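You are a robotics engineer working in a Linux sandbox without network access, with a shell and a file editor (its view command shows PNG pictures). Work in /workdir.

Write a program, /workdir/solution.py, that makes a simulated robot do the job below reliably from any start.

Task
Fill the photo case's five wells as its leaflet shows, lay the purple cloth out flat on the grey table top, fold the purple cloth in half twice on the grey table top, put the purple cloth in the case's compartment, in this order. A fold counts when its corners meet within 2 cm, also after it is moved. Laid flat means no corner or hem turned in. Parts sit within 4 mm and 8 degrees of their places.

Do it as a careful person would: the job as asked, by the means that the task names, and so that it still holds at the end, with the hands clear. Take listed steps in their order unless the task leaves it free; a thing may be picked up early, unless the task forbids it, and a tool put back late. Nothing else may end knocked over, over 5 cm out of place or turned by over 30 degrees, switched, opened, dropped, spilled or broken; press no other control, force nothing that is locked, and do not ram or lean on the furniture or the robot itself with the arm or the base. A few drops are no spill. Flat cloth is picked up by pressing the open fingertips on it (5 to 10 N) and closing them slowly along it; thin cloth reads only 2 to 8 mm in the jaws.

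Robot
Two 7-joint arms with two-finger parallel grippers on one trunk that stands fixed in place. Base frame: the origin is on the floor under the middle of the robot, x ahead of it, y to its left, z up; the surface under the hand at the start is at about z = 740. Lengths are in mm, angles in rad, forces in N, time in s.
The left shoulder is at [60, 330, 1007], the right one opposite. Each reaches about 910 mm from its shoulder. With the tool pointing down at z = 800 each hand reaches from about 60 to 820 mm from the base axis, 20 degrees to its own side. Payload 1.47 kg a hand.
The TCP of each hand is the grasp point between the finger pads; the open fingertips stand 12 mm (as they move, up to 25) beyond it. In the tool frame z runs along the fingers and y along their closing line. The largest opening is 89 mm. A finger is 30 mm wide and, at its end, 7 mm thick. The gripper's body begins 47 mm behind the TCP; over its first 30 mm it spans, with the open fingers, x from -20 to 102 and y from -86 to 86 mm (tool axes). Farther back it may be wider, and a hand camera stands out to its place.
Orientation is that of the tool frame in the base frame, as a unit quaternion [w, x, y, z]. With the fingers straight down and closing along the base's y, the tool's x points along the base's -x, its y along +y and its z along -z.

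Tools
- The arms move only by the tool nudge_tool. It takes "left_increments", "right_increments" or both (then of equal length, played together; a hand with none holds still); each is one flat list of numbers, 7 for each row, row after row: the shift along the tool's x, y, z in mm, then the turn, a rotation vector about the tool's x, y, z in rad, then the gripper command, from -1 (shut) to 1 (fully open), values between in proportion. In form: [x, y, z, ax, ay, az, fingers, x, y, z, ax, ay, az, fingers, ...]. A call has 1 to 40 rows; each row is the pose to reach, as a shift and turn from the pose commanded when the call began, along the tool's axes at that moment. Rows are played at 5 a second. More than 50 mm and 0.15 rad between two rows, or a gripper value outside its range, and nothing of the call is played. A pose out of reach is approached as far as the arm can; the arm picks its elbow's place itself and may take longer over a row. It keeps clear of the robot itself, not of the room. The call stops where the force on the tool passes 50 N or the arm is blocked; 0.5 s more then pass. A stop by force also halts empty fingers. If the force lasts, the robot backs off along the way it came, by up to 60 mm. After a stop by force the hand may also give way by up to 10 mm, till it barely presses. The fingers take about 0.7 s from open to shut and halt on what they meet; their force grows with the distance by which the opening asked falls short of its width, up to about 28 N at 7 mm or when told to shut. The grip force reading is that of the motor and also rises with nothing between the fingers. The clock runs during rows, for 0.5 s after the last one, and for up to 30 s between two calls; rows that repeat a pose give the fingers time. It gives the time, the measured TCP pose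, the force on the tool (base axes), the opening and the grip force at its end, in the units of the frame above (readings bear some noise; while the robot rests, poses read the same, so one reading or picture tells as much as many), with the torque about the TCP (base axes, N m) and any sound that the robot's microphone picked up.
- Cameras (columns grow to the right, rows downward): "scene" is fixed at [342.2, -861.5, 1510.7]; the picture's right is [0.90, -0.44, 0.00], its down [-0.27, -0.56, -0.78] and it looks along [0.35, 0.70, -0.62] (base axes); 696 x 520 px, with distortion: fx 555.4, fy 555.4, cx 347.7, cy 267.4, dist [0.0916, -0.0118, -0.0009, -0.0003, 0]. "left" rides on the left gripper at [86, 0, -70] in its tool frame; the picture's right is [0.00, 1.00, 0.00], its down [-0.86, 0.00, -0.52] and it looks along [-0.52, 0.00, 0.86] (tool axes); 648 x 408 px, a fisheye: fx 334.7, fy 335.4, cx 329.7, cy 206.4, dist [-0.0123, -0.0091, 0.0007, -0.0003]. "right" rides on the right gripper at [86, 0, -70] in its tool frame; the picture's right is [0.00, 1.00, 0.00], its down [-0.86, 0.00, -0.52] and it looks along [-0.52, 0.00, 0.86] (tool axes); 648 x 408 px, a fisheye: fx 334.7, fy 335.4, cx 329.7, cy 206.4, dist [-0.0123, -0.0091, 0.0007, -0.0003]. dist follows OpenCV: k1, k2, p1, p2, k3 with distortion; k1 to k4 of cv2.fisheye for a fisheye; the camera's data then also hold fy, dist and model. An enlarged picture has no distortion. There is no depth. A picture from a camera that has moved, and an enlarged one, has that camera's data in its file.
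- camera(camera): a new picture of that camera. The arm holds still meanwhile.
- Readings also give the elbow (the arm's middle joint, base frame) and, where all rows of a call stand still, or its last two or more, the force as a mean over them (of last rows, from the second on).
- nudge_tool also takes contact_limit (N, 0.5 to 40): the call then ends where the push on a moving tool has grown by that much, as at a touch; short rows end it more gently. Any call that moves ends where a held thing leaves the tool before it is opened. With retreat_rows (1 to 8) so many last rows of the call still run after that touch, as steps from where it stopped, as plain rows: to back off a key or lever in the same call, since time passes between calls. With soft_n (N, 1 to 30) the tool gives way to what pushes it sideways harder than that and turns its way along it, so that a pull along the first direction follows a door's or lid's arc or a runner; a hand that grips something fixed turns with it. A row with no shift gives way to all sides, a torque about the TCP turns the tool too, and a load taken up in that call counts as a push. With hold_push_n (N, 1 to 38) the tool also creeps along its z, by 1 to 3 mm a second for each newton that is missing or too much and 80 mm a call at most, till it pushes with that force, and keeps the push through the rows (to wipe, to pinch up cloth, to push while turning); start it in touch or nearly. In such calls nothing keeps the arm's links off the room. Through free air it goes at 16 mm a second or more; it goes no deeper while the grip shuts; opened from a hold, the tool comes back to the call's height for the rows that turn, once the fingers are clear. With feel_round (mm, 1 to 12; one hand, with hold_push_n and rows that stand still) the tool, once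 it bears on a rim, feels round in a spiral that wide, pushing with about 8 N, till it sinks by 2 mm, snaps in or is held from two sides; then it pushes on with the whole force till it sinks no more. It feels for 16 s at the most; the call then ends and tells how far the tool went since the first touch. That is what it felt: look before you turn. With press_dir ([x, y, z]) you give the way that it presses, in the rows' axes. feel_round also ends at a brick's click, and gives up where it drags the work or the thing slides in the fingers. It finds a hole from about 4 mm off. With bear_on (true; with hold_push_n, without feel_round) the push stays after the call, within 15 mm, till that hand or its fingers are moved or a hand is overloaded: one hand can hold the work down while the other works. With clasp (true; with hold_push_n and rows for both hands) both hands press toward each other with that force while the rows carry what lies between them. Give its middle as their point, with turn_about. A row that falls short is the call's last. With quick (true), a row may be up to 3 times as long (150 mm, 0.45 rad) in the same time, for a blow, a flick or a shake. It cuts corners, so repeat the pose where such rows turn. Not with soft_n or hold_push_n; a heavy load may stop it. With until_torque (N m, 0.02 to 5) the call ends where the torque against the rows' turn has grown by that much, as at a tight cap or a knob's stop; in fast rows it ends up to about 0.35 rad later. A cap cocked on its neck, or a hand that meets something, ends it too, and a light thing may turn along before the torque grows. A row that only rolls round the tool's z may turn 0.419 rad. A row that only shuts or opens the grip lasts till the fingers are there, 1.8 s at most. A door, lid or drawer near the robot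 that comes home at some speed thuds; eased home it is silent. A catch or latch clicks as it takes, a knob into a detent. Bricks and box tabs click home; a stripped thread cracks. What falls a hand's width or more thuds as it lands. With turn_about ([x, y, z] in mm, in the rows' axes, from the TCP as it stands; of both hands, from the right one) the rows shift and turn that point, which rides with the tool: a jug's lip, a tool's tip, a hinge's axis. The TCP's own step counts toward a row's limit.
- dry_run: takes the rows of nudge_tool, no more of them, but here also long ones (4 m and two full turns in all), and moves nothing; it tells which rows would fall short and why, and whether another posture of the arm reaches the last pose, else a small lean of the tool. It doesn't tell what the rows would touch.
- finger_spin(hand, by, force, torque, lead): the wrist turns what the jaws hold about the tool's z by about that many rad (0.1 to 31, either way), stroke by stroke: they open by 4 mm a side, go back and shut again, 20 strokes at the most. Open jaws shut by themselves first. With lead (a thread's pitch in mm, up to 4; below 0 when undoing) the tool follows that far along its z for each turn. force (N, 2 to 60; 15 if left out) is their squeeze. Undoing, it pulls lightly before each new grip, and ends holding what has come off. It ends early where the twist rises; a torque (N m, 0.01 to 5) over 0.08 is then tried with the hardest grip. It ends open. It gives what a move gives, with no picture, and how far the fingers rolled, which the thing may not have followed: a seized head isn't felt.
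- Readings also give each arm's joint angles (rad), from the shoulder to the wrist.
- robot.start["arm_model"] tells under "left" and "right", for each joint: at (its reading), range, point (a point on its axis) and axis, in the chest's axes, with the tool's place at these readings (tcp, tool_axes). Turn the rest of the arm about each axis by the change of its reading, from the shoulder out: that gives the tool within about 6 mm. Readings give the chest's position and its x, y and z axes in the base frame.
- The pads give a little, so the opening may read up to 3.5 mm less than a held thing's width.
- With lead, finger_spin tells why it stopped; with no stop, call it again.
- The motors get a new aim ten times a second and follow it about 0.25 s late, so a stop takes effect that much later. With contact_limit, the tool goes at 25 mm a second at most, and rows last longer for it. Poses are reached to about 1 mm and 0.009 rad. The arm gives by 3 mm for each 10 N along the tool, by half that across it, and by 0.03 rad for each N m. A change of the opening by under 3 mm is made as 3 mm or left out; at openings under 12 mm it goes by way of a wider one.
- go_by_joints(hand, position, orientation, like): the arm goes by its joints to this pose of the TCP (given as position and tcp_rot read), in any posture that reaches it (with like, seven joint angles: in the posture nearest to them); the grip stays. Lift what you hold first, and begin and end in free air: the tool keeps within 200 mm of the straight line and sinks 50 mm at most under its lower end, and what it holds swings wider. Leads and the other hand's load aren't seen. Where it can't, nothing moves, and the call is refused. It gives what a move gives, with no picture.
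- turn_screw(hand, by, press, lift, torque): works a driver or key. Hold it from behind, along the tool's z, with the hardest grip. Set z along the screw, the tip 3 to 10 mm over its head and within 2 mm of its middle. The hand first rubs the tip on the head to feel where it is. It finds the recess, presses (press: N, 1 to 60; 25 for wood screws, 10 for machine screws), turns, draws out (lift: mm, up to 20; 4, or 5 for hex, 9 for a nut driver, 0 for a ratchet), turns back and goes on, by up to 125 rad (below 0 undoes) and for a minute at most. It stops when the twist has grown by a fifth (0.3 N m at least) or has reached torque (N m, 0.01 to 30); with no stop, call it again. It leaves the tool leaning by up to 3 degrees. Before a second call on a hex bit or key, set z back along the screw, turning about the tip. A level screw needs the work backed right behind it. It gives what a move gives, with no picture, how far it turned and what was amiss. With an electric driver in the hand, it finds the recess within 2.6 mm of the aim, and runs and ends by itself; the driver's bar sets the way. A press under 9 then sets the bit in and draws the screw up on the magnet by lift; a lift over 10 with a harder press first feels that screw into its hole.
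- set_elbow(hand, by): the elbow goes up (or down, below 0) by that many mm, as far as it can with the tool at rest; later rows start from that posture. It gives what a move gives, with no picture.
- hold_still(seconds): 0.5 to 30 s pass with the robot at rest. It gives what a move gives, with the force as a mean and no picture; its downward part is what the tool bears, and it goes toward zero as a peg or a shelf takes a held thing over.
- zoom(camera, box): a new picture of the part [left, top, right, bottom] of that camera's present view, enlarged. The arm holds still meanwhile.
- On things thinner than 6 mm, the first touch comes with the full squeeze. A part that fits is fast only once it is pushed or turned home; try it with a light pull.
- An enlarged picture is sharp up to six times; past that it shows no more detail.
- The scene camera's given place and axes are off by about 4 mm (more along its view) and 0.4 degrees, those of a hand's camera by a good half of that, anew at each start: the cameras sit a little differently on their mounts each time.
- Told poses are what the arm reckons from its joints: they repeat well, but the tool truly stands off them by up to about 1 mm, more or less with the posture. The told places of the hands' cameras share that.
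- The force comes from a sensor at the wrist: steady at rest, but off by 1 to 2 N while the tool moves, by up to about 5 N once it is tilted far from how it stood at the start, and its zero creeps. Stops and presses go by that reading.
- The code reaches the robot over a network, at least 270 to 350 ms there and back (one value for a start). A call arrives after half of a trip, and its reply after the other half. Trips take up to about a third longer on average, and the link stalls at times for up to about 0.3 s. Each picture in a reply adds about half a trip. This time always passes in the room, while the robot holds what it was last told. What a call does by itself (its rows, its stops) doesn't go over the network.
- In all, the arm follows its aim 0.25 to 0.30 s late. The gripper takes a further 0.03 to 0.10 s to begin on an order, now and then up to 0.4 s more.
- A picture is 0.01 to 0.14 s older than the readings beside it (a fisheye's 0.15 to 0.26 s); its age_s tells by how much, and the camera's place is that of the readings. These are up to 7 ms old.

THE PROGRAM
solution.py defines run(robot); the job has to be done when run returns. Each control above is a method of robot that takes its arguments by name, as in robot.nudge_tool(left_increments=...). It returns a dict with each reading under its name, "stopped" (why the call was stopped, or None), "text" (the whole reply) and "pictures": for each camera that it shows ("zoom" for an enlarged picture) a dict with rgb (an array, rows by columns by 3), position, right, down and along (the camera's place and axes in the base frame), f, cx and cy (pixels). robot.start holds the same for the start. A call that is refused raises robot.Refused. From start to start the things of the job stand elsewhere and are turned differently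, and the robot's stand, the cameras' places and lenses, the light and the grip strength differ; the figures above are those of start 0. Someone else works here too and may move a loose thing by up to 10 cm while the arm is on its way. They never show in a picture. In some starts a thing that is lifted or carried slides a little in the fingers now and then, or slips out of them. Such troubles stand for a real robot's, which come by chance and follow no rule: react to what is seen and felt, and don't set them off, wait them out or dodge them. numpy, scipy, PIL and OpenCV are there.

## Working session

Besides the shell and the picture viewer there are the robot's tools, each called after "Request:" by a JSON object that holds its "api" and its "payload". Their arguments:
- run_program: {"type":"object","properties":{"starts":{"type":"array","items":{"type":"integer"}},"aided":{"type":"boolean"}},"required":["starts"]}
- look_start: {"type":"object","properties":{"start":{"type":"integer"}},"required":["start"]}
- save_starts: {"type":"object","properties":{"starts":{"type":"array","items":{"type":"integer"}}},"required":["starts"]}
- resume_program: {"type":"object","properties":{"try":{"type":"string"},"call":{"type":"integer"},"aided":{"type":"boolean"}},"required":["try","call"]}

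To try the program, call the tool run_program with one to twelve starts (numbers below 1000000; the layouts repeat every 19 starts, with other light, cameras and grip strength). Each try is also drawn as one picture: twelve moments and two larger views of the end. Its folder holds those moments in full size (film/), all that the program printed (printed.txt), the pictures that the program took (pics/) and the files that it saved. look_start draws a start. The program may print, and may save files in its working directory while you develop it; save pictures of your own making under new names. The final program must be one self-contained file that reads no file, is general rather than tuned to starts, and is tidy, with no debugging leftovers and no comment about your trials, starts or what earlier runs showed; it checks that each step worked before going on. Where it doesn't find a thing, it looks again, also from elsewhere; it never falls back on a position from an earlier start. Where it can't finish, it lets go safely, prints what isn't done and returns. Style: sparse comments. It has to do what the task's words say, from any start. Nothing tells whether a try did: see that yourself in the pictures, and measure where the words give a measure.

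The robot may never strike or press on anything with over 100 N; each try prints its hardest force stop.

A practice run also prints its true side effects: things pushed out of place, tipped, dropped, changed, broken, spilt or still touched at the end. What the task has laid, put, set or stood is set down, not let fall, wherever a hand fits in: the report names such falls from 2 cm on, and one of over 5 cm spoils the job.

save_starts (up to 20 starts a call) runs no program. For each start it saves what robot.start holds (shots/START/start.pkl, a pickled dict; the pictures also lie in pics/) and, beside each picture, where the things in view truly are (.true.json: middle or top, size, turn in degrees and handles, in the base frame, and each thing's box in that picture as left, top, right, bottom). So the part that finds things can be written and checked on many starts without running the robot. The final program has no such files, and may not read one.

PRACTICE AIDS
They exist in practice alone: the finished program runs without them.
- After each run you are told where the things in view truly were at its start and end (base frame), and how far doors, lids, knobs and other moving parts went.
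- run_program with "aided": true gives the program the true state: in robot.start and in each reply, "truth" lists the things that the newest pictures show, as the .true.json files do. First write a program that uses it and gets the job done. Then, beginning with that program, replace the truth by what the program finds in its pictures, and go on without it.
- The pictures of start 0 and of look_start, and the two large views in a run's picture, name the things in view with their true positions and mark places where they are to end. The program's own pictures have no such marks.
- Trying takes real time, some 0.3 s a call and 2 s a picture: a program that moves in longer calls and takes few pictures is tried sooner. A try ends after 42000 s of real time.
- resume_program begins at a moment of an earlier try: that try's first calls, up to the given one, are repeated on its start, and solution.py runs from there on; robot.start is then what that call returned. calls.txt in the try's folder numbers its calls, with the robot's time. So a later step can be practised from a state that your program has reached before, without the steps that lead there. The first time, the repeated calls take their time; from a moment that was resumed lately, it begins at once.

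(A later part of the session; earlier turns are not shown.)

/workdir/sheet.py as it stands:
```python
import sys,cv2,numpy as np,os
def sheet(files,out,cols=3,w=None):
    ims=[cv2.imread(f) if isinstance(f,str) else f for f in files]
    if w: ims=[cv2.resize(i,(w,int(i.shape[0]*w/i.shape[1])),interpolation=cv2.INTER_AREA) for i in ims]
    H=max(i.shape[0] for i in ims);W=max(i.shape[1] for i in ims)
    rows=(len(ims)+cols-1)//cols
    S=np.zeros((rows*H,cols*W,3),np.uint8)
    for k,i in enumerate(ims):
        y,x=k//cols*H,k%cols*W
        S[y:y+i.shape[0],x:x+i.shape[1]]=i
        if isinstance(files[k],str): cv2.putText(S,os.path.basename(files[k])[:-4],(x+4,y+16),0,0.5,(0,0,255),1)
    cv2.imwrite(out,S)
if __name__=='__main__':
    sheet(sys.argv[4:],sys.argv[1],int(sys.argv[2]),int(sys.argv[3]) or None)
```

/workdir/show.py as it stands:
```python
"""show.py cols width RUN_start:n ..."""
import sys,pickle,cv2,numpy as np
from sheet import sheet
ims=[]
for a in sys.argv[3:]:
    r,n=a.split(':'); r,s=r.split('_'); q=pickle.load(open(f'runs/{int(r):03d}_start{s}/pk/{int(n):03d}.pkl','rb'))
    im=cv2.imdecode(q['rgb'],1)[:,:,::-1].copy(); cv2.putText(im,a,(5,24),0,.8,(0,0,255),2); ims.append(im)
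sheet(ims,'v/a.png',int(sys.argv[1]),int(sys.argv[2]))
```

Request:
{"api": "run_program", "payload": {"starts": [212,213,214,215,216,217,218,219,220,221,222,223], "aided": true}}

```text
start 212: the program ran to its end; ended at 780 s after 324 calls; force stops 0; side effects: none; picture: runs/069_start212/film.png
truly, at the start (base frame, mm): orange photo case middle [478.0, -64.0, 753.0], turned -26.0 degrees; puck light middle [455.0, -406.0, 765.0], turned -51.0 degrees; macro lens middle [288.0, -347.0, 768.0], turned 82.0 degrees; ball head middle [282.0, -410.0, 777.0], turned 7.0 degrees; putty pot middle [458.0, -302.0, 756.0], turned 6.0 degrees; lens spray middle [357.0, -366.0, 780.0], turned -177.0 degrees; purple cloth middle [359.0, 141.0, 759.0], its own corners [[376.0, 259.0, 741.0], [438.0, 158.0, 741.0], [296.0, 77.0, 762.0], [389.0, 100.0, 791.0]], 22% lying open; grey table top top [599.0, -10.0, 740.0], turned 90.0 degrees; case's compartment top [503.0, -13.0, 745.0], turned -26.0 degrees; narrow plywood board middle [405.0, -375.0, 744.0], turned -90.0 degrees
truly, at the end (base frame, mm): orange photo case middle [478.0, -105.0, 753.0], turned -6.0 degrees; puck light middle [398.0, -205.0, 768.0], turned 14.0 degrees; macro lens middle [461.0, -238.0, 771.0], turned 87.0 degrees; ball head middle [476.0, -181.0, 780.0], turned 41.0 degrees; putty pot middle [530.0, -247.0, 770.0], turned 114.0 degrees; lens spray middle [538.0, -188.0, 783.0], turned -142.0 degrees; purple cloth middle [486.0, -36.0, 751.0], its own corners [[423.0, 56.0, 746.0], [415.0, 46.0, 747.0], [420.0, 49.0, 747.0], [434.0, 48.0, 745.0]], 25% lying open; grey table top top [599.0, -10.0, 740.0], turned 90.0 degrees; case's compartment top [484.0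, -49.0, 745.0], turned -6.0 degrees; narrow plywood board middle [405.0, -375.0, 744.0], turned -90.0 degrees; cross coupler middle [545.0, -535.0, 753.0], turned -45.0 degrees; teal gear motor middle [545.0, -636.0, 758.0], turned -90.0 degrees; nylon spacer middle [640.0, -530.0, 758.0], turned -90.0 degrees; nylon spacer middle [640.0, -560.0, 758.0], turned -90.0 degrees; brass thumb nut middle [640.0, -590.0, 754.0], turned -90.0 degrees; pin rack middle [640.0, -575.0, 747.0], turned -90.0 degrees
truly, parts that move: door lever turns from 0 (shut) to 40 (open) degrees: -0 at the start, -0 to -0 on the way, -0 at the end
Done: the wells are filled and the cloth lies folded in the compartment.

start 213: the program ran to its end; ended at 885 s after 395 calls; force stops 0; side effects: none; picture: runs/069_start213/film.png
truly, at the start (base frame, mm): orange photo case middle [520.0, -154.0, 753.0], turned -93.0 degrees; puck light middle [528.0, -391.0, 765.0], turned -93.0 degrees; macro lens middle [278.0, -377.0, 768.0], turned -93.0 degrees; ball head middle [342.0, -381.0, 777.0], turned -93.0 degrees; putty pot middle [454.0, -387.0, 767.0], turned -93.0 degrees; lens spray middle [378.0, -309.0, 751.0], turned 177.0 degrees; purple cloth middle [398.0, 168.0, 758.0], its own corners [[426.0, 287.0, 741.0], [479.0, 177.0, 741.0], [343.0, 120.0, 761.0], [383.0, 93.0, 757.0]], 23% lying open; grey table top top [598.0, -10.0, 740.0], turned 90.0 degrees; case's compartment top [576.0, -157.0, 745.0], turned -93.0 degrees; narrow plywood board middle [410.0, -384.0, 744.0], turned -93.0 degrees; cross coupler middle [545.0, -535.0, 753.0], turned -45.0 degrees; nylon spacer middle [640.0, -530.0, 758.0], turned -90.0 degrees; roller post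 middle [715.0, -508.0, 760.0], turned -90.0 degrees; nylon spacer middle [640.0, -560.0, 758.0], turned -90.0 degrees; photo kit leaflet middle [844.0, -202.0, 873.0], turned -88.0 degrees; pin rack middle [640.0, -575.0, 747.0], turned -90.0 degrees
truly, at the end (base frame, mm): orange photo case middle [520.0, -154.0, 753.0], turned -93.0 degrees; puck light middle [415.0, -80.0, 768.0], turned -48.0 degrees; macro lens middle [385.0, -147.0, 771.0], turned 120.0 degrees; ball head middle [444.0, -158.0, 780.0], turned -79.0 degrees; putty pot middle [381.0, -217.0, 770.0], turned -62.0 degrees; lens spray middle [441.0, -221.0, 783.0], turned 19.0 degrees; purple cloth middle [575.0, -152.0, 747.0], its own corners [[659.0, -76.0, 746.0], [658.0, -75.0, 752.0], [661.0, -74.0, 753.0], [660.0, -79.0, 753.0]], 26% lying open; grey table top top [598.0, -10.0, 740.0], turned 90.0 degrees; case's compartment top [576.0, -157.0, 745.0], turned -93.0 degrees; narrow plywood board middle [410.0, -384.0, 744.0], turned -93.0 degrees; cross coupler middle [545.0, -535.0, 753.0], turned -45.0 degrees; teal gear motor middle [545.0, -636.0, 758.0], turned -90.0 degrees; nylon spacer middle [640.0, -530.0, 758.0], turned -90.0 degrees; nylon spacer middle [640.0, -560.0, 758.0], turned -90.0 degrees; brass thumb nut middle [640.0, -590.0, 754.0], turned -90.0 degrees; pin rack middle [640.0, -575.0, 747.0], turned -90.0 degrees
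Done: the wells are filled and the cloth lies folded in the compartment.

start 214: the program ran to its end; ended at 728 s after 309 calls; force stops 0; side effects: none; picture: runs/069_start214/film.png
truly, at the start (base frame, mm): orange photo case middle [382.0, -108.0, 753.0], turned 10.0 degrees; puck light middle [524.0, -384.0, 765.0], turned -105.0 degrees; macro lens middle [278.0, -398.0, 768.0], turned -89.0 degrees; ball head middle [353.0, -347.0, 777.0], turned 7.0 degrees; putty pot middle [453.0, -371.0, 767.0], turned -89.0 degrees; lens spray middle [396.0, -372.0, 780.0], turned -89.0 degrees; purple cloth middle [376.0, 159.0, 761.0], its own corners [[392.0, 261.0, 741.0], [427.0, 128.0, 741.0], [279.0, 91.0, 769.0], [278.0, 98.0, 741.0]], 24% lying open; grey table top top [599.0, -10.0, 740.0], turned 90.0 degrees; case's compartment top [372.0, -53.0, 745.0], turned 10.0 degrees; narrow plywood board middle [409.0, -372.0, 744.0], turned -89.0 degrees
truly, at the end (base frame, mm): orange photo case middle [381.0, -109.0, 753.0], turned 11.0 degrees; puck light middle [335.0, -227.0, 768.0], turned -74.0 degrees; macro lens middle [406.0, -241.0, 771.0], turned -44.0 degrees; ball head middle [404.0, -182.0, 780.0], turned 7.0 degrees; putty pot middle [476.0, -228.0, 770.0], turned -73.0 degrees; lens spray middle [465.0, -171.0, 783.0], turned -73.0 degrees; purple cloth middle [374.0, -53.0, 747.0], its own corners [[441.0, 35.0, 746.0], [443.0, 40.0, 747.0], [445.0, 41.0, 748.0], [443.0, 32.0, 749.0]], 26% lying open; grey table top top [599.0, -10.0, 740.0], turned 90.0 degrees; case's compartment top [370.0, -54.0, 745.0], turned 11.0 degrees; narrow plywood board middle [409.0, -372.0, 744.0], turned -88.0 degrees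; cross coupler middle [545.0, -535.0, 753.0], turned -45.0 degrees; teal gear motor middle [545.0, -636.0, 758.0], turned -90.0 degrees; nylon spacer middle [640.0, -530.0, 758.0], turned -90.0 degrees; nylon spacer middle [640.0, -560.0, 758.0], turned -90.0 degrees; brass thumb nut middle [640.0, -590.0, 754.0], turned -90.0 degrees; pin rack middle [640.0, -575.0, 747.0], turned -90.0 degrees
Done: the wells are filled and the cloth lies folded in the compartment.

start 215: the program ran to its end; ended at 850 s after 342 calls; force stops 0; side effects: none; picture: runs/069_start215/film.png
truly, at the start (base frame, mm): orange photo case middle [514.0, -195.0, 753.0], turned -104.0 degrees; puck light middle [578.0, -427.0, 765.0], turned -96.0 degrees; macro lens middle [331.0, -426.0, 768.0], turned -14.0 degrees; ball head middle [394.0, -436.0, 777.0], turned -147.0 degrees; putty pot middle [505.0, -419.0, 767.0], turned -96.0 degrees; lens spray middle [450.0, -428.0, 780.0], turned 75.0 degrees; purple cloth middle [400.0, 36.0, 761.0], its own corners [[368.0, 158.0, 741.0], [453.0, 47.0, 741.0], [312.0, -51.0, 745.0], [341.0, -30.0, 741.0]], 25% lying open; grey table top top [649.0, -60.0, 740.0], turned 90.0 degrees; case's compartment top [569.0, -209.0, 745.0], turned -104.0 degrees; narrow plywood board middle [461.0, -414.0, 744.0], turned -96.0 degrees
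truly, at the end (base frame, mm): orange photo case middle [514.0, -195.0, 753.0], turned -104.0 degrees; puck light middle [425.0, -104.0, 768.0], turned -36.0 degrees; macro lens middle [384.0, -164.0, 771.0], turned 16.0 degrees; ball head middle [439.0, -185.0, 780.0], turned -71.0 degrees; putty pot middle [366.0, -231.0, 770.0], turned -65.0 degrees; lens spray middle [424.0, -245.0, 783.0], turned 91.0 degrees; purple cloth middle [567.0, -205.0, 748.0], its own corners [[663.0, -140.0, 750.0], [662.0, -140.0, 751.0], [667.0, -148.0, 749.0], [660.0, -140.0, 748.0]], 27% lying open; grey table top top [649.0, -60.0, 740.0], turned 90.0 degrees; case's compartment top [569.0, -209.0, 745.0], turned -104.0 degrees; narrow plywood board middle [461.0, -414.0, 744.0], turned -96.0 degrees; cross coupler middle [595.0, -585.0, 753.0], turned -45.0 degrees; teal gear motor middle [595.0, -686.0, 758.0], turned -90.0 degrees; nylon spacer middle [690.0, -580.0, 758.0], turned -90.0 degrees
Done: the wells are filled and the cloth lies folded in the compartment.

start 216: the program ran to its end; ended at 884 s after 349 calls; force stops 0; side effects: none; picture: runs/069_start216/film.png
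truly, at the start (base frame, mm): orange photo case middle [445.0, -109.0, 753.0], turned -45.0 degrees; puck light middle [519.0, -400.0, 765.0], turned 2.0 degrees; macro lens middle [275.0, -394.0, 768.0], turned 136.0 degrees; ball head middle [337.0, -375.0, 777.0], turned -90.0 degrees; putty pot middle [438.0, -408.0, 767.0], turned 1.0 degrees; lens spray middle [410.0, -364.0, 780.0], turned -70.0 degrees; purple cloth middle [377.0, 144.0, 759.0], its own corners [[387.0, 256.0, 741.0], [435.0, 139.0, 741.0], [269.0, 68.0, 741.0], [364.0, 52.0, 782.0]], 23% lying open; grey table top top [599.0, -10.0, 740.0], turned 90.0 degrees; case's compartment top [485.0, -70.0, 745.0], turned -45.0 degrees; narrow plywood board middle [405.0, -375.0, 744.0], turned -90.0 degrees
truly, at the end (base frame, mm): orange photo case middle [448.0, -114.0, 753.0], turned -45.0 degrees; puck light middle [324.0, -142.0, 768.0], turned 47.0 degrees; macro lens middle [353.0, -208.0, 771.0], turned 180.0 degrees; ball head middle [400.0, -173.0, 780.0], turned -75.0 degrees; putty pot middle [402.0, -259.0, 770.0], turned 30.0 degrees; lens spray middle [444.0, -218.0, 783.0], turned -42.0 degrees; purple cloth middle [488.0, -70.0, 747.0], its own corners [[493.0, 43.0, 746.0], [489.0, 44.0, 746.0], [493.0, 49.0, 747.0], [495.0, 43.0, 748.0]], 27% lying open; grey table top top [599.0, -10.0, 740.0], turned 90.0 degrees; case's compartment top [488.0, -75.0, 745.0], turned -45.0 degrees; narrow plywood board middle [405.0, -375.0, 744.0], turned -90.0 degrees; cross coupler middle [545.0, -535.0, 753.0], turned -45.0 degrees; teal gear motor middle [545.0, -636.0, 758.0], turned -90.0 degrees; nylon spacer middle [640.0, -530.0, 758.0], turned -90.0 degrees; nylon spacer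 middle [640.0, -560.0, 758.0], turned -90.0 degrees; brass thumb nut middle [640.0, -590.0, 754.0], turned -90.0 degrees; pin rack middle [640.0, -575.0, 747.0], turned -90.0 degrees
truly, parts that move: door lever turns from 0 (shut) to 40 (open) degrees: -0 at the start, -0 to -0 on the way, -0 at the end
Done: the wells are filled and the cloth lies folded in the compartment.

start 217: the program ran to its end; ended at 888 s after 372 calls; force stops 0; side effects: none; picture: runs/069_start217/film.png
truly, at the start (base frame, mm): orange photo case middle [563.0, -163.0, 753.0], turned 89.0 degrees; puck light middle [625.0, -403.0, 765.0], turned -148.0 degrees; macro lens middle [373.0, -375.0, 768.0], turned -90.0 degrees; ball head middle [455.0, -292.0, 766.0], turned -69.0 degrees; putty pot middle [549.0, -375.0, 767.0], turned -90.0 degrees; lens spray middle [597.0, -299.0, 762.0], turned -177.0 degrees; purple cloth middle [420.0, 127.0, 758.0], its own corners [[447.0, 248.0, 741.0], [481.0, 125.0, 741.0], [297.0, 87.0, 760.0], [389.0, 33.0, 790.0]], 24% lying open; grey table top top [699.0, -10.0, 740.0], turned 90.0 degrees; case's compartment top [507.0, -162.0, 745.0], turned 89.0 degrees; narrow plywood board middle [505.0, -375.0, 744.0], turned -90.0 degrees
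truly, at the end (base frame, mm): orange photo case middle [563.0, -163.0, 753.0], turned 89.0 degrees; puck light middle [670.0, -233.0, 768.0], turned -119.0 degrees; macro lens middle [698.0, -164.0, 771.0], turned -121.0 degrees; ball head middle [641.0, -156.0, 780.0], turned -90.0 degrees; putty pot middle [699.0, -94.0, 770.0], turned -31.0 degrees; lens spray middle [641.0, -94.0, 783.0], turned -168.0 degrees; purple cloth middle [509.0, -160.0, 747.0], its own corners [[588.0, -80.0, 748.0], [589.0, -75.0, 750.0], [590.0, -75.0, 751.0], [591.0, -83.0, 750.0]], 26% lying open; grey table top top [699.0, -10.0, 740.0], turned 90.0 degrees; case's compartment top [507.0, -162.0, 745.0], turned 89.0 degrees; narrow plywood board middle [505.0, -375.0, 744.0], turned -90.0 degrees; cross coupler middle [645.0, -535.0, 753.0], turned -45.0 degrees; teal gear motor middle [645.0, -636.0, 758.0], turned -90.0 degrees
Done: the wells are filled and the cloth lies folded in the compartment.

start 218: the program ran to its end; ended at 1008 s after 408 calls; force stops 0; side effects: none; picture: runs/069_start218/film.png
truly, at the start (base frame, mm): orange photo case middle [425.0, -301.0, 753.0], turned -75.0 degrees; puck light middle [523.0, -525.0, 765.0], turned -90.0 degrees; macro lens middle [279.0, -502.0, 768.0], turned -112.0 degrees; ball head middle [337.0, -525.0, 777.0], turned -90.0 degrees; putty pot middle [449.0, -525.0, 767.0], turned -90.0 degrees; lens spray middle [352.0, -456.0, 751.0], turned 137.0 degrees; purple cloth middle [388.0, 1.0, 760.0], its own corners [[395.0, 116.0, 741.0], [452.0, -10.0, 741.0], [312.0, -42.0, 741.0], [317.0, -39.0, 741.0]], 23% lying open; grey table top top [599.0, -160.0, 740.0], turned 90.0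 degrees; case's compartment top [479.0, -286.0, 745.0], turned -75.0 degrees; narrow plywood board middle [405.0, -525.0, 744.0], turned -90.0 degrees; cross coupler middle [545.0, -685.0, 753.0], turned -45.0 degrees; nylon spacer middle [640.0, -680.0, 758.0], turned -90.0 degrees; photo kit leaflet middle [821.0, -345.0, 873.0], turned -91.0 degrees; nylon spacer middle [640.0, -710.0, 758.0], turned -90.0 degrees
truly, at the end (base frame, mm): orange photo case middle [425.0, -302.0, 753.0], turned -75.0 degrees; puck light middle [303.0, -264.0, 768.0], turned -60.0 degrees; macro lens middle [297.0, -337.0, 771.0], turned 41.0 degrees; ball head middle [354.0, -329.0, 780.0], turned -45.0 degrees; putty pot middle [315.0, -405.0, 770.0], turned -76.0 degrees; lens spray middle [371.0, -390.0, 783.0], turned -104.0 degrees; purple cloth middle [473.0, -287.0, 747.0], its own corners [[370.0, -228.0, 750.0], [375.0, -227.0, 749.0], [374.0, -230.0, 751.0], [376.0, -229.0, 750.0]], 27% lying open; grey table top top [599.0, -160.0, 740.0], turned 90.0 degrees; case's compartment top [479.0, -287.0, 745.0], turned -75.0 degrees; narrow plywood board middle [405.0, -525.0, 744.0], turned -90.0 degrees; cross coupler middle [545.0, -685.0, 753.0], turned -45.0 degrees
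Done: the wells are filled and the cloth lies folded in the compartment.

start 219: the program ran to its end; ended at 882 s after 360 calls; force stops 0; side effects: none; picture: runs/069_start219/film.png
truly, at the start (base frame, mm): orange photo case middle [591.0, -153.0, 753.0], turned 4.0 degrees; puck light middle [573.0, -442.0, 765.0], turned -121.0 degrees; macro lens middle [329.0, -397.0, 768.0], turned -96.0 degrees; ball head middle [392.0, -403.0, 777.0], turned -96.0 degrees; putty pot middle [504.0, -414.0, 767.0], turned -96.0 degrees; lens spray middle [447.0, -409.0, 780.0], turned -96.0 degrees; purple cloth middle [421.0, -7.0, 762.0], its own corners [[401.0, 100.0, 741.0], [488.0, 17.0, 741.0], [364.0, -54.0, 741.0], [450.0, -75.0, 767.0]], 20% lying open; grey table top top [649.0, -60.0, 740.0], turned 90.0 degrees; case's compartment top [588.0, -97.0, 745.0], turned 4.0 degrees; narrow plywood board middle [460.0, -410.0, 744.0], turned -96.0 degrees
truly, at the end (base frame, mm): orange photo case middle [591.0, -153.0, 753.0], turned 4.0 degrees; puck light middle [530.0, -265.0, 768.0], turned -91.0 degrees; macro lens middle [600.0, -285.0, 771.0], turned -95.0 degrees; ball head middle [605.0, -228.0, 780.0], turned -36.0 degrees; putty pot middle [671.0, -282.0, 770.0], turned -93.0 degrees; lens spray middle [667.0, -225.0, 783.0], turned -82.0 degrees; purple cloth middle [594.0, -90.0, 747.0], its own corners [[682.0, -11.0, 747.0], [678.0, -24.0, 749.0], [679.0, -15.0, 746.0], [677.0, -11.0, 746.0]], 27% lying open; grey table top top [649.0, -60.0, 740.0], turned 90.0 degrees; case's compartment top [588.0, -97.0, 745.0], turned 4.0 degrees; narrow plywood board middle [460.0, -410.0, 744.0], turned -96.0 degrees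; cross coupler middle [595.0, -585.0, 753.0], turned -45.0 degrees; teal gear motor middle [595.0, -686.0, 758.0], turned -90.0 degrees; nylon spacer middle [690.0, -580.0, 758.0], turned -90.0 degrees
Done: the wells are filled and the cloth lies folded in the compartment.

start 220: the program ran to its end; ended at 838 s after 354 calls; force stops 0; side effects: none; picture: runs/069_start220/film.png
truly, at the start (base frame, mm): orange photo case middle [492.0, -174.0, 753.0], turned -68.0 degrees; puck light middle [579.0, -443.0, 765.0], turned -8.0 degrees; macro lens middle [327.0, -437.0, 768.0], turned -85.0 degrees; ball head middle [391.0, -431.0, 777.0], turned -85.0 degrees; putty pot middle [503.0, -420.0, 767.0], turned -85.0 degrees; lens spray middle [449.0, -354.0, 751.0], turned -175.0 degrees; purple cloth middle [435.0, 158.0, 758.0], its own corners [[469.0, 264.0, 741.0], [489.0, 133.0, 741.0], [365.0, 131.0, 757.0], [344.0, 148.0, 741.0]], 25% lying open; grey table top top [649.0, -60.0, 740.0], turned 90.0 degrees; case's compartment top [544.0, -153.0, 745.0], turned -68.0 degrees; narrow plywood board middle [459.0, -425.0, 744.0], turned -85.0 degrees; cross coupler middle [595.0, -585.0, 753.0], turned -45.0 degrees; nylon spacer middle [690.0, -580.0, 758.0], turned -90.0 degrees; nylon spacer middle [690.0, -610.0, 758.0], turned -90.0 degrees; roller post middle [765.0, -558.0, 760.0], turned -90.0 degrees; pin rack middle [690.0, -625.0, 747.0], turned -90.0 degrees; brass thumb nut middle [690.0, -640.0, 754.0], turned -90.0 degrees
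truly, at the end (base frame, mm): orange photo case middle [492.0, -174.0, 753.0], turned -68.0 degrees; puck light middle [366.0, -153.0, 768.0], turned 52.0 degrees; macro lens middle [370.0, -225.0, 771.0], turned -24.0 degrees; ball head middle [425.0, -210.0, 780.0], turned -38.0 degrees; putty pot middle [393.0, -290.0, 770.0], turned -75.0 degrees; lens spray middle [448.0, -268.0, 783.0], turned -144.0 degrees; purple cloth middle [540.0, -150.0, 747.0], its own corners [[577.0, -43.0, 747.0], [580.0, -40.0, 751.0], [585.0, -44.0, 750.0], [580.0, -43.0, 747.0]], 27% lying open; grey table top top [649.0, -60.0, 740.0], turned 90.0 degrees; case's compartment top [544.0, -153.0, 745.0], turned -68.0 degrees; narrow plywood board middle [459.0, -425.0, 744.0], turned -85.0 degrees; cross coupler middle [595.0, -585.0, 753.0], turned -45.0 degrees; teal gear motor middle [595.0, -686.0, 758.0], turned -90.0 degrees; nylon spacer middle [690.0, -580.0, 758.0], turned -90.0 degrees
Done: the wells are filled and the cloth lies folded in the compartment.

start 221: the program ran to its end; ended at 793 s after 338 calls; force stops 0; side effects: none; picture: runs/069_start221/film.png
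truly, at the start (base frame, mm): orange photo case middle [577.0, -225.0, 753.0], turned -87.0 degrees; puck light middle [574.0, -439.0, 765.0], turned -93.0 degrees; macro lens middle [325.0, -426.0, 768.0], turned -93.0 degrees; ball head middle [392.0, -359.0, 754.0], turned 61.0 degrees; putty pot middle [511.0, -459.0, 767.0], turned -149.0 degrees; lens spray middle [453.0, -441.0, 780.0], turned 13.0 degrees; purple cloth middle [387.0, 87.0, 759.0], its own corners [[386.0, 209.0, 741.0], [445.0, 94.0, 741.0], [340.0, 42.0, 763.0], [365.0, -2.0, 762.0]], 22% lying open; grey table top top [649.0, -60.0, 740.0], turned 90.0 degrees; case's compartment top [633.0, -222.0, 745.0], turned -87.0 degrees; narrow plywood board middle [456.0, -433.0, 744.0], turned -93.0 degrees; cross coupler middle [595.0, -585.0, 753.0], turned -45.0 degrees; photo kit leaflet middle [870.0, -230.0, 873.0], turned -92.0 degrees
truly, at the end (base frame, mm): orange photo case middle [578.0, -226.0, 753.0], turned -88.0 degrees; puck light middle [467.0, -163.0, 768.0], turned -33.0 degrees; macro lens middle [444.0, -231.0, 771.0], turned -78.0 degrees; ball head middle [503.0, -238.0, 780.0], turned 169.0 degrees; putty pot middle [446.0, -300.0, 770.0], turned -134.0 degrees; lens spray middle [506.0, -299.0, 783.0], turned 29.0 degrees; purple cloth middle [625.0, -222.0, 747.0], its own corners [[540.0, -145.0, 750.0], [544.0, -142.0, 750.0], [537.0, -150.0, 746.0], [543.0, -151.0, 763.0]], 26% lying open; grey table top top [649.0, -60.0, 740.0], turned 90.0 degrees; case's compartment top [634.0, -224.0, 745.0], turned -88.0 degrees; narrow plywood board middle [457.0, -433.0, 744.0], turned -93.0 degrees; cross coupler middle [595.0, -585.0, 753.0], turned -45.0 degrees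; teal gear motor middle [595.0, -686.0, 758.0], turned -90.0 degrees; nylon spacer middle [690.0, -580.0, 758.0], turned -90.0 degrees
Done: the wells are filled and the cloth lies folded in the compartment.

start 222: the program ran to its end; ended at 740 s after 312 calls; force stops 0; side effects: none; picture: runs/069_start222/film.png
truly, at the start (base frame, mm): orange photo case middle [437.0, -180.0, 753.0], turned -95.0 degrees; puck light middle [522.0, -393.0, 765.0], turned -111.0 degrees; macro lens middle [273.0, -375.0, 768.0], turned -90.0 degrees; ball head middle [337.0, -375.0, 777.0], turned -90.0 degrees; putty pot middle [448.0, -403.0, 767.0], turned -139.0 degrees; lens spray middle [362.0, -307.0, 762.0], turned -140.0 degrees; purple cloth middle [389.0, 92.0, 757.0], its own corners [[389.0, 211.0, 741.0], [443.0, 95.0, 741.0], [311.0, -6.0, 789.0], [334.0, 15.0, 753.0]], 22% lying open; grey table top top [599.0, -10.0, 740.0], turned 90.0 degrees; case's compartment top [493.0, -184.0, 745.0], turned -95.0 degrees; photo kit leaflet middle [835.0, -172.0, 873.0], turned -77.0 degrees; narrow plywood board middle [405.0, -375.0, 744.0], turned -90.0 degrees; nylon spacer middle [640.0, -530.0, 758.0], turned -90.0 degrees; cross coupler middle [545.0, -535.0, 753.0], turned -45.0 degrees; roller post middle [715.0, -508.0, 760.0], turned -90.0 degrees; nylon spacer middle [640.0, -560.0, 758.0], turned -90.0 degrees; roller post middle [715.0, -556.0, 760.0], turned -90.0 degrees
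truly, at the end (base frame, mm): orange photo case middle [437.0, -180.0, 753.0], turned -95.0 degrees; puck light middle [335.0, -104.0, 768.0], turned -66.0 degrees; macro lens middle [304.0, -169.0, 771.0], turned -15.0 degrees; ball head middle [361.0, -181.0, 780.0], turned -63.0 degrees; putty pot middle [297.0, -239.0, 770.0], turned -109.0 degrees; lens spray middle [356.0, -244.0, 783.0], turned -84.0 degrees; purple cloth middle [494.0, -182.0, 747.0], its own corners [[577.0, -108.0, 746.0], [579.0, -107.0, 747.0], [580.0, -105.0, 747.0], [582.0, -109.0, 748.0]], 26% lying open; grey table top top [599.0, -10.0, 740.0], turned 90.0 degrees; case's compartment top [493.0, -184.0, 745.0], turned -95.0 degrees; narrow plywood board middle [405.0, -375.0, 744.0], turned -90.0 degrees; cross coupler middle [545.0, -535.0, 753.0], turned -45.0 degrees; teal gear motor middle [545.0, -636.0, 758.0], turned -90.0 degrees; nylon spacer middle [640.0, -530.0, 758.0], turned -90.0 degrees; nylon spacer middle [640.0, -560.0, 758.0], turned -90.0 degrees; brass thumb nut middle [640.0, -590.0, 754.0], turned -90.0 degrees; pin rack middle [640.0, -575.0, 747.0], turned -90.0 degrees
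Done: the wells are filled and the cloth lies folded in the compartment.

start 223: the program ran to its end; ended at 1368 s after 495 calls; force stops 0; side effects: none; picture: runs/069_start223/film.png
truly, at the start (base frame, mm): orange photo case middle [416.0, -238.0, 753.0], turned -91.0 degrees; puck light middle [525.0, -450.0, 765.0], turned -90.0 degrees; macro lens middle [273.0, -425.0, 768.0], turned -90.0 degrees; ball head middle [337.0, -425.0, 777.0], turned -90.0 degrees; putty pot middle [462.0, -397.0, 767.0], turned 8.0 degrees; lens spray middle [392.0, -425.0, 780.0], turned -90.0 degrees; purple cloth middle [358.0, 99.0, 761.0], its own corners [[374.0, 207.0, 741.0], [427.0, 87.0, 741.0], [259.0, -32.0, 764.0], [297.0, 83.0, 741.0]], 22% lying open; grey table top top [599.0, -60.0, 740.0], turned 90.0 degrees; case's compartment top [472.0, -239.0, 745.0], turned -91.0 degrees; narrow plywood board middle [405.0, -425.0, 744.0], turned -90.0 degrees
truly, at the end (base frame, mm): orange photo case middle [416.0, -238.0, 753.0], turned -91.0 degrees; puck light middle [309.0, -169.0, 768.0], turned -30.0 degrees; macro lens middle [283.0, -236.0, 771.0], turned -29.0 degrees; ball head middle [340.0, -245.0, 780.0], turned -61.0 degrees; putty pot middle [280.0, -306.0, 770.0], turned 49.0 degrees; lens spray middle [340.0, -307.0, 783.0], turned -76.0 degrees; purple cloth middle [471.0, -235.0, 747.0], its own corners [[549.0, -153.0, 751.0], [545.0, -153.0, 746.0], [552.0, -151.0, 750.0], [546.0, -151.0, 751.0]], 26% lying open; grey table top top [599.0, -60.0, 740.0], turned 90.0 degrees; case's compartment top [472.0, -239.0, 745.0], turned -91.0 degrees; narrow plywood board middle [405.0, -425.0, 744.0], turned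 -90.0 degrees; cross coupler middle [545.0, -585.0, 753.0], turned -45.0 degrees; nylon spacer middle [640.0, -580.0, 758.0], turned -90.0 degrees; teal gear motor middle [545.0, -686.0, 758.0], turned -90.0 degrees; nylon spacer middle [640.0, -610.0, 758.0], turned -90.0 degrees; brass thumb nut middle [640.0, -640.0, 754.0], turned -90.0 degrees; pin rack middle [640.0, -625.0, 747.0], turned -90.0 degrees
Done: the wells are filled and the cloth lies folded in the compartment.
```

```bash
cd /workdir; ls runs/069_start212/film | tail -5; python3 story.py '069*' | cut -c1-260; grep -h -E 'TRAVEL|REARR' runs/069*/log.txt | sort | uniq -c; for s in 212 221; do grep -E 'F1Z|CURL|IRON|STRIP|REP|tidy|settle|inside' runs/069_start$s/log.txt | cut -c1-170; ls runs/069_start$s/pk | tail -8 | tr '\n' ' '; done
```

```text
07_322s.png
08_409s.png
09_517s.png
10_725s.png
11_780s.png
== runs/069_start212
157/6m  21 | 175/12m s0°!slip(115) 42 | 190/17m s0°(250) 81 | 207/21m s180°(306) 101 z0,5,0,0 485,471 | 211/21m  101 z0,5,0,0 485,471 | 215/21m d 102 z0,5,0,0 485,471 | 239/22m  101 z0,5,0,0 485,471 | 255/25m F1 51 pairs[2, 5] | 277/32m F24.9[4.9,2.9]268[4.0,2
== runs/069_start213
226/9m  23 | 243/14m s345°(262) 73 | 258/18m s165°(268) 90 z0,8,8,0 437,448 | 273/21m s345° 100 z0,13,0,0 478,471 | 276/21m  100 z0,13,0,0 478,471 | 280/21m d 100 z0,13,0,0 478,471 | 299/22m  100 z0,14,0,0 478,471 | 314/25m F1 50 pairs[3, 26] | 336/31m F25.8[4
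== runs/069_start214
139/5m  24 | 156/10m s0°(199) 56 | 172/15m s180°(209) 77 | 186/18m s0° 101 z2,6,2,0 481,475 | 190/18m  101 z2,6,2,0 481,475 | 194/18m d 101 z2,6,2,0 481,475 | 224/20m  101 z0,5,1,0 482,475 | 239/23m F1 51 pairs[2, 7] | 261/28m F22.9[3.5,2.9]252[3.5,2.9] 26 max
== runs/069_start215
143/6m  26 | 160/11m s0°(308) 83 | 175/15m s90°(269) 90 z34,0,0,0 459,369 | 189/18m s90° 100 z6,0,0,0 482,449 | 203/21m s0° 101 z10,8,0,0 482,472 | 218/24m s180° 101 z4,0,0,0 482,476 | 221/25m  101 z4,0,0,0 482,476 | 225/25m d 101 z4,0,0,0 482,476 | 252/26m  1
== runs/069_start216
139/6m  22 | 156/12m s0°(219) 58 | 171/16m s180°(219) 88 z0,0,0,0 407,459 | 186/19m s0° 102 z0,0,0,0 484,479 | 190/19m  102 z0,0,0,0 484,479 | 194/19m d 102 z0,0,0,0 484,479 | 214/20m  102 z0,0,0,0 485,479 | 228/24m F1 51 pairs[4, 5] | 240/25m F22.5 50 max346 
== runs/069_start217
180/7m  24 | 198/12m s0°(294) 81 | 213/15m s90°(282) 87 z0,0,0,0 463,390 | 227/18m s90° 102 z0,0,0,0 484,446 | 241/21m s0° 102 z0,0,0,0 483,473 | 256/24m s0°(304) 102 z0,0,0,0 483,473 | 259/25m  102 z0,0,0,0 483,473 | 263/25m d 102 z0,0,0,0 483,473 | 289/26m  
== runs/069_start218
182/7m !slip 22 | 199/13m s0°(185) 56 | 220/16m s165°(188) 76 | 238/20m s0°(251) 96 z0,7,0,9 479,408 | 258/24m s0°(303) 99 z14,0,0,5 485,469 | 266/25m  99 z14,0,0,5 485,469 | 280/26m d 99 z7,0,0,1 479,484 | 288/26m  99 z7,0,0,1 479,484 | 319/28m  99 z4,0,0,1 4
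== runs/069_start219
152/6m  19 | 173/12m s180°(193) 35 | 189/17m s0°(305) 70 | 206/21m s180°(278) 99 z0,7,8,0 475,415 | 220/24m s0° 103 z0,0,7,0 485,478 | 223/24m  103 z0,0,7,0 485,478 | 227/24m d 102 z0,0,7,0 485,478 | 258/26m  103 z0,0,5,0 486,479 | 272/29m F1 52 pairs[5, 26] |
== runs/069_start220
179/7m  25 | 196/12m s0°(282) 84 | 212/16m s105°(306) 100 z0,0,0,-15 488,413 | 226/19m s0° 101 z3,0,0,0 483,474 | 229/19m  101 z3,0,0,0 483,474 | 240/20m d 102 z3,0,0,0 479,490 | 243/20m  102 z3,0,0,0 479,490 | 267/21m  102 z2,0,0,0 480,487 | 283/24m F1 51 pai
== runs/069_start221
173/7m  22 | 190/12m s0°(270) 78 | 206/16m s180°(275) 98 z0,13,0,0 482,444 | 222/19m s0° 102 z0,14,0,12 483,469 | 225/19m  102 z0,14,0,12 483,469 | 229/19m d 102 z0,14,0,12 483,469 | 247/20m  102 z0,14,0,12 483,469 | 263/23m F1 52 pairs[7, 14] | 284/28m F25.2[
== runs/069_start222
150/6m  21 | 170/12m s345°(265) 70 | 186/16m s165°(273) 98 z0,10,0,0 484,466 | 189/16m  99 z0,10,0,0 484,466 | 200/17m d 98 z0,9,0,0 471,484 | 203/17m  98 z0,9,0,0 471,484 | 228/18m  98 z0,9,0,0 471,484 | 242/21m F1 50 pairs[5, 9] | 265/28m F23.2[3.6,2.8]255[3
== runs/069_start223
127/4m  22 | 143/10m s0°(307) 81 | 158/13m s105°(286) 90 z0,0,0,0 450,400 | 175/17m s105° 98 z0,11,0,8 476,458 | 194/21m s300°(300) 103 z0,12,0,4 482,473 | 197/21m  103 z0,12,0,4 482,473 | 201/21m d 103 z0,12,0,4 482,473 | 217/22m  103 z0,12,0,1 481,472 | 232/
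  CURL [(14, 5), (-1, 0), (-2, 0), (1, 0)] 0.1
  IRON [577.9, 72.7] -1.0 1.6 [-0.7, 0.7, 0.5]
  IRON [597.9, 413.8] -1.5 1.7 [-0.4, 0.3, 1.1]
  IRON [252.5, 432.4] 0.7 1.2 [-0.5, 0.6, 1.2]
  F1Z ['B0', 'B5', 'T0', 'T0']
  STRIP lat [-1.0, -2.0, 1.0, 2.0] along [166.0, 171.0, -170.0, -172.0] z [0.0, 0.0, 0.0, 0.0] inset 10
  REP seen fwd [12.0, -7.0, -6.0, 0.0] lat [1.0, -4.0, -2.0, 5.0] z [0.0, 0.0, 3.0, 2.0] max 20 [88.7, 32.4]
  tidy 270
  REP seen fwd [3.0, -2.0, -2.0, 2.0] lat [-7.0, -0.0, 1.0, 6.0] z [0.0, 0.0, 3.0, 2.0] max 13 [88.7, 32.4]
  inside 307.3
  REP seen fwd [2.0, -6.0, 4.0, 1.0] lat [11.0, -0.0, -8.0, -3.0] z [4.0, 5.0, 6.0, 6.0] max 19 [88.7, 88.7]
  inside -7.6
301.pkl 303.pkl 312.pkl 314.pkl 315.pkl 318.pkl 321.pkl 323.pkl   CURL [(1, 0), (13, 14), (1, 0), (10, 12)] 1.3
  IRON [323.4, -47.4] 1.2 1.3 [0.4, -0.7, 1.8]
  IRON [675.1, 290.9] 0.7 1.1 [0.6, -0.5, 1.6]
  F1Z ['B0', 'B14', 'T0', 'T12']
  STRIP lat [5.0, 2.0, -3.0, -4.0] along [175.0, 169.0, -172.0, -169.0] z [0.0, 0.0, 0.0, 14.0] inset 11
  REP seen fwd [11.0, -6.0, -6.0, 1.0] lat [9.0, -7.0, 0.0, -2.0] z [0.0, 0.0, 2.0, 17.0] max 23 [88.4, 31.6]
  tidy 0
  REP seen fwd [4.0, -4.0, -2.0, 2.0] lat [7.0, -5.0, -1.0, -2.0] z [0.0, 3.0, 4.0, 17.0] max 19 [88.4, 32.0]
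  inside 340.3
  REP seen fwd [-4.0, 3.0, -1.0, 2.0] lat [3.0, -5.0, -2.0, 4.0] z [5.0, 9.0, 9.0, 22.0] max 18 [88.4, 86.3]
  inside -12.5
322.pkl 323.pkl 326.pkl 329.pkl 331.pkl 333.pkl 335.pkl 337.pkl 
```

```bash
cd /workdir && grep -n -E 'zoom|camera' runs/069_start212/log.txt | tail -9 | cut -c1-80; python3 show.py 4 420 69_212:278 69_212:301 69_212:315 69_221:326; for s in 213 219 223 218; do echo == $s; grep -E 'F1Z|CURL|IRON|STRIP|REP|tidy|settle|again' runs/069_start$s/log.txt | cut -c1-150; done
```

```text
465:[298] camera {camera: right} real=1.1/2129
472:[301] camera {camera: right} real=1.4/2135
477:[303] camera {camera: right} real=1.0/2144
491:[312] camera {camera: right} real=1.2/2297
493:[314] camera {camera: right} real=1.0/2301
494:[315] zoom {camera: right, box: [239.0, 90.0, 414.0, 264.0]} real=1.2/2302
500:[318] camera {camera: right} real=1.4/2311
507:[321] zoom {camera: right, box: [196.0, 21.0, 462.0, 283.0]} real=1.1/2317
509:[323] zoom {camera: right, box: [195.0, 20.0, 462.0, 283.0]} real=1.0/2321
== 213
  CURL [(2, 0), (11, 13), (3, 0), (-2, 0)] 0.0
  IRON [317.7, 36.3] 1.7 1.2 [0.9, -0.3, 1.0]
  IRON [722.0, 296.0] 2.8 1.3 [0.7, 0.0, 1.1]
  IRON [390.2, 367.6] -1.9 1.5 [0.7, -0.2, 0.4]
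  F1Z ['T0', 'B14', 'B0', 'T0']
PHASE fold the cloth again
  STRIP lat [1.0, -18.0, 9.0, 9.0] along [165.0, 149.0, -168.0, -171.0] z [1.0, -1.0, 3.0, 4.0] inset 10
  REP seen fwd [7.0, -4.0, -2.0, -1.0] lat [3.0, -5.0, 1.0, 1.0] z [0.0, 4.0, 5.0, 6.0] max 14 [88.9, 32.0]
  tidy 270
  REP seen fwd [2.0, -1.0, -2.0, 1.0] lat [0.0, -2.0, 1.0, 0.0] z [0.0, 3.0, 5.0, 6.0] max 6 [88.9, 32.0]
  REP seen fwd [0.0, -1.0, -2.0, 3.0] lat [-0.0, -2.0, 1.0, 1.0] z [5.0, 11.0, 12.0, 12.0] max 8 [88.9, 88.9]
== 219
  CURL [(0, 0), (1, 0), (4, 0), (6, 7)] 0.0
  IRON [291.6, 375.9] -0.5 1.2 [-0.1, -0.6, 1.2]
  IRON [293.4, 30.7] 1.3 1.2 [-0.2, -0.4, 0.9]
  IRON [642.1, 37.2] 4.3 0.9 [-0.8, -0.6, 0.9]
  IRON [631.1, 378.4] 5.8 1.2 [-0.5, -0.3, 0.9]
  F1Z ['B0', 'T0', 'T5', 'B0']
PHASE fold the cloth again
  STRIP lat [3.0, 1.0, 2.0, -5.0] along [175.0, 171.0, -174.0, -149.0] z [5.0, 2.0, 2.0, 0.0] inset 10
  REP seen fwd [7.0, -8.0, -10.0, 11.0] lat [6.0, -3.0, 1.0, -4.0] z [0.0, 0.0, 3.0, 3.0] max 21 [88.9, 31.9]
  tidy 270
  REP seen fwd [3.0, -4.0, -5.0, 7.0] lat [-0.0, -3.0, 2.0, 1.0] z [0.0, 0.0, 1.0, 2.0] max 12 [88.9, 31.9]
  REP seen fwd [3.0, -4.0, -5.0, 7.0] lat [-0.0, -3.0, 2.0, 1.0] z [0.0, 0.0, 1.0, 2.0] max 12 [88.9, 31.9]
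  REP seen fwd [-0.0, -4.0, -4.0, 9.0] lat [-0.0, -2.0, 3.0, -1.0] z [5.0, 5.0, 6.0, 8.0] max 14 [88.9, 88.9]
== 223
  CURL [(1, 0), (13, 12), (-2, 0), (-12, 4)] 0.0
  IRON [224.2, 190.0] 1.2 2.1 [0.4, 0.6, 1.0]
  IRON [524.4, 361.8] -11.7 1.6 [-0.2, 0.2, 0.5]
  F1Z ['B0', 'B12', 'T0', 'T1']
PHASE fold the cloth again
  STRIP lat [11.0, -0.0, -11.0, 0.0] along [167.0, 175.0, -155.0, -174.0] z [4.0, 2.0, 0.0, 0.0] inset 10
PHASE fold the cloth again
  STRIP lat [15.0, 2.0, -14.0, -3.0] along [156.0, 175.0, -155.0, -176.0] z [1.0, 2.0, 0.0, 0.0] inset 20
  REP seen fwd [30.0, -10.0, -17.0, -3.0] lat [57.0, -29.0, -61.0, 33.0] z [1.0, 0.0, 1.0, 0.0] max 127 [88.8, 32.0]
PHASE again
  CURL [(6, 8), (10, 11), (-1, 0), (13, 14)] 1.9
  IRON [220.6, 186.0] 5.5 2.0 [-0.5, 0.4, 1.3]
  F1Z ['T0', 'T11', 'B5', 'B14']
PHASE fold the cloth again
  STRIP lat [-4.0, 2.0, -1.0, 2.0] along [163.0, 174.0, -170.0, -174.0] z [14.0, 0.0, 0.0, 0.0] inset 14
  REP seen fwd [18.0, -7.0, -9.0, -2.0] lat [-9.0, 5.0, -1.0, 6.0] z [-1.0, 1.0, 2.0, 2.0] max 29 [88.8, 32.0]
  tidy 270
  REP seen fwd [2.0, -0.0, -1.0, -0.0] lat [-6.0, 5.0, -1.0, 1.0] z [0.0, 3.0, 4.0, 3.0] max 12 [88.4, 32.0]
  REP seen fwd [1.0, -1.0, -1.0, 1.0] lat [-3.0, 4.0, -2.0, 1.0] z [5.0, 9.0, 10.0, 10.0] max 8 [88.4, 88.8]
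== 218
  CURL [(-3, 0), (6, 7), (2, 1), (-1, 0)] 0.0
  IRON [301.8, -105.8] -2.5 0.9 [-0.5, -0.6, 0.3]
  IRON [634.5, -107.3] 5.9 1.5 [0.6, 0.1, 0.3]
  IRON [648.4, 232.9] 1.6 1.1 [-0.1, -0.6, 0.4]
  IRON [311.0, 231.8] -1.0 1.0 [-0.1, -0.6, 0.8]
  F1Z ['B4', 'T0', 'T0', 'B1']
PHASE fold the cloth again
  STRIP lat [-3.0, 1.0, 0.0, 2.0] along [174.0, 171.0, -167.0, -172.0] z [0.0, 0.0, 0.0, 0.0] inset 10
  REP seen fwd [13.0, -2.0, -4.0, -7.0] lat [3.0, 1.0, -3.0, -1.0] z [1.0, 1.0, 1.0, 2.0] max 20 [88.8, 32.0]
  tidy 270
  REP seen fwd [-0.0, 0.0, 1.0, -1.0] lat [-3.0, 5.0, -2.0, 0.0] z [0.0, 3.0, 3.0, 4.0] max 9 [88.8, 32.3]
  REP seen fwd [-2.0, -0.0, 0.0, 2.0] lat [-1.0, 4.0, -2.0, -0.0] z [8.0, 9.0, 9.0, 10.0] max 6 [88.8, 88.8]Traceback (most recent call last):
  File "/workdir/show.py", line 6, in <module>
    r,n=a.split(':'); r,s=r.split('_'); q=pickle.load(open(f'runs/{int(r):03d}_start{s}/pk/{int(n):03d}.pkl','rb'))
                                                      ~~~~^^^^^^^^^^^^^^^^^^^^^^^^^^^^^^^^^^^^^^^^^^^^^^^^^^^^^^^^
FileNotFoundError: [Errno 2] No such file or directory: 'runs/069_start212/pk/278.pkl'
```

```bash
cd /workdir && grep -E 'zoom' runs/069_start212/log.txt | tail -8 | cut -c1-12 | tr '\n' ' '; n=$(grep -E 'zoom' runs/069_start212/log.txt | tail -4 | head -1 | sed 's/\[\([0-9]*\)\].*/\1/'); m=$(grep -E 'zoom' runs/069_start221/log.txt | tail -3 | head -1 | sed 's/\[\([0-9]*\)\].*/\1/'); python3 show.py 3 480 69_212:$n 69_212:315 69_221:$m; sed -n '/stow /,$p' runs/069_start212/log.txt | cut -c1-300 | head -24
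```

```text
[264] zoom { [266] zoom { [268] zoom { [277] zoom { [295] zoom { [315] zoom { [321] zoom { [323] zoom {   stow 6.9 right -87 [[487.0, 175.0, 767.0], [374.0, -43.0, 935.0]] [40, 20, 10, 10, 10, 10, 10, 11, 24, 24]
[302] {left: 12, right: 12} real=4.9/2143 t=731.9 L[370.2,430.0,1032.2] F[-0.7,0.0,-1.0] w88.7 q[0.6,-0.7,-0.7,2.3,-0.4,1.4,-0.3] R[487.9,127.5,831.4] F[0.4,0.7,0.1] w38.3 q[0.1,0.6,0.7,1.9,0.6,0.4,0.0]
[303] camera {camera: right} real=1.0/2144
  match 24 747
[304] {right: 15, contact_limit: 2} real=3.5/2148 t=736.3 R[487.2,175.9,776.1] F[0.5,0.4,0.2] w38.3 q[0.2,0.8,0.6,1.8,0.6,0.2,0.0]
  scoop height [np.float64(-2.441587222101475)]
[305] {right: 3} real=4.8/2152 t=737.7 R[485.8,188.7,775.7] F[0.5,0.6,-0.2] w38.3 q[0.3,0.8,0.6,1.8,0.5,0.2,0.1]
[306] {right: 4} real=9.8/2162 t=739.4 R[485.9,180.2,768.3] F[0.3,0.6,-0.1] w15.7 q[0.3,0.9,0.6,1.8,0.6,0.2,0.0]
[307] {right: 3} real=18.5/2181 t=741.6 R[486.5,175.7,764.7] F[0.8,1.1,2.2] w3.6 q[0.2,0.9,0.6,1.8,0.6,0.2,0.0]
  scooped [3.6]
[308] {right: 29} real=70.5/2251 t=749.0 R[528.8,-61.1,802.4] F[0.0,1.1,-0.9] w2.9 q[0.4,0.6,-0.1,1.7,0.4,1.2,-1.2]
  w [2.9]
   true [[391, 49, 747], [389, 46, 767], [392, 50, 764], [403, 40, 749]] 0.2 792.0 d [20, 6, 21, 15, 17, 24]
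[309] {right: 9, contact_limit: 6} real=26.4/2278 t=751.7 R[564.4,-64.7,787.0] F[0.3,0.7,-0.7] w3.2 q[0.4,0.8,-0.1,1.5,0.4,1.2,-1.2]
[310] {right: 2} real=9.5/2287 t=752.9 R[552.2,-63.5,792.9] F[0.7,0.6,-0.8] w32.0 q[0.4,0.7,-0.1,1.5,0.4,1.2,-1.2]
[311] {right: 4} real=8.3/2295 t=754.6 R[560.9,-68.6,860.6] F[0.7,0.9,-0.9] w32.0 q[0.4,0.6,-0.1,1.4,0.4,1.4,-1.2]
[312] camera {camera: right} real=1.2/2297
[313] {left: 13, right: 13} real=3.4/2300 t=758.8 L[370.0,430.0,1031.9] F[-0.6,0.1,-0.7] w88.7 q[0.7,-0.8,-0.7,2.3,-0.5,1.5,-0.6] R[437.4,-51.5,1139.3] F[-0.2,0.5,-0.8] w88.7 q[0.7,-0.3,0.0,2.0,-0.3,1.1,0.9]
[314] camera {camera: right} real=1.0/2301
[315] zoom {camera: right, box: [239.0, 90.0, 414.0, 264.0]} real=1.2/2302
survey [487.6, -42.8] 23.9 [([545.0, -146.0], 0.0), ([588.0, 18.0], 0.0), ([417.0, 54.0], 0.3), ([383.0, -89.0], 0.0)] [167, 172, 175, 149]
   true [[423, 56, 746], [415, 46, 747], [420, 49, 747], [434, 48, 745]] 0.25 771.0 d [13, 6, 14, 14, 8, 19]
  REP seen fwd [2.0, -6.0, 4.0, 1.0] lat [11.0, -0.0, -8.0, -3.0] z [4.0, 5.0, 6.0, 6.0] max 19 [88.7, 88.7]
[316] {left: 10, right: 10} real=2.9/2306 t=763.3 L[370.4,430.0,1031.8] F[-0.1,0.3,-0.6] w88.7 q[0.8,-0.8,-0.8,2.3,-0.5,1.5,-0.9] R[369.6,-431.0,1032.7] F[0.1,1.5,-1.2] w88.7 q[0.4,-0.6,-0.5,2.3,-0.3,1.4,0.6]
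```

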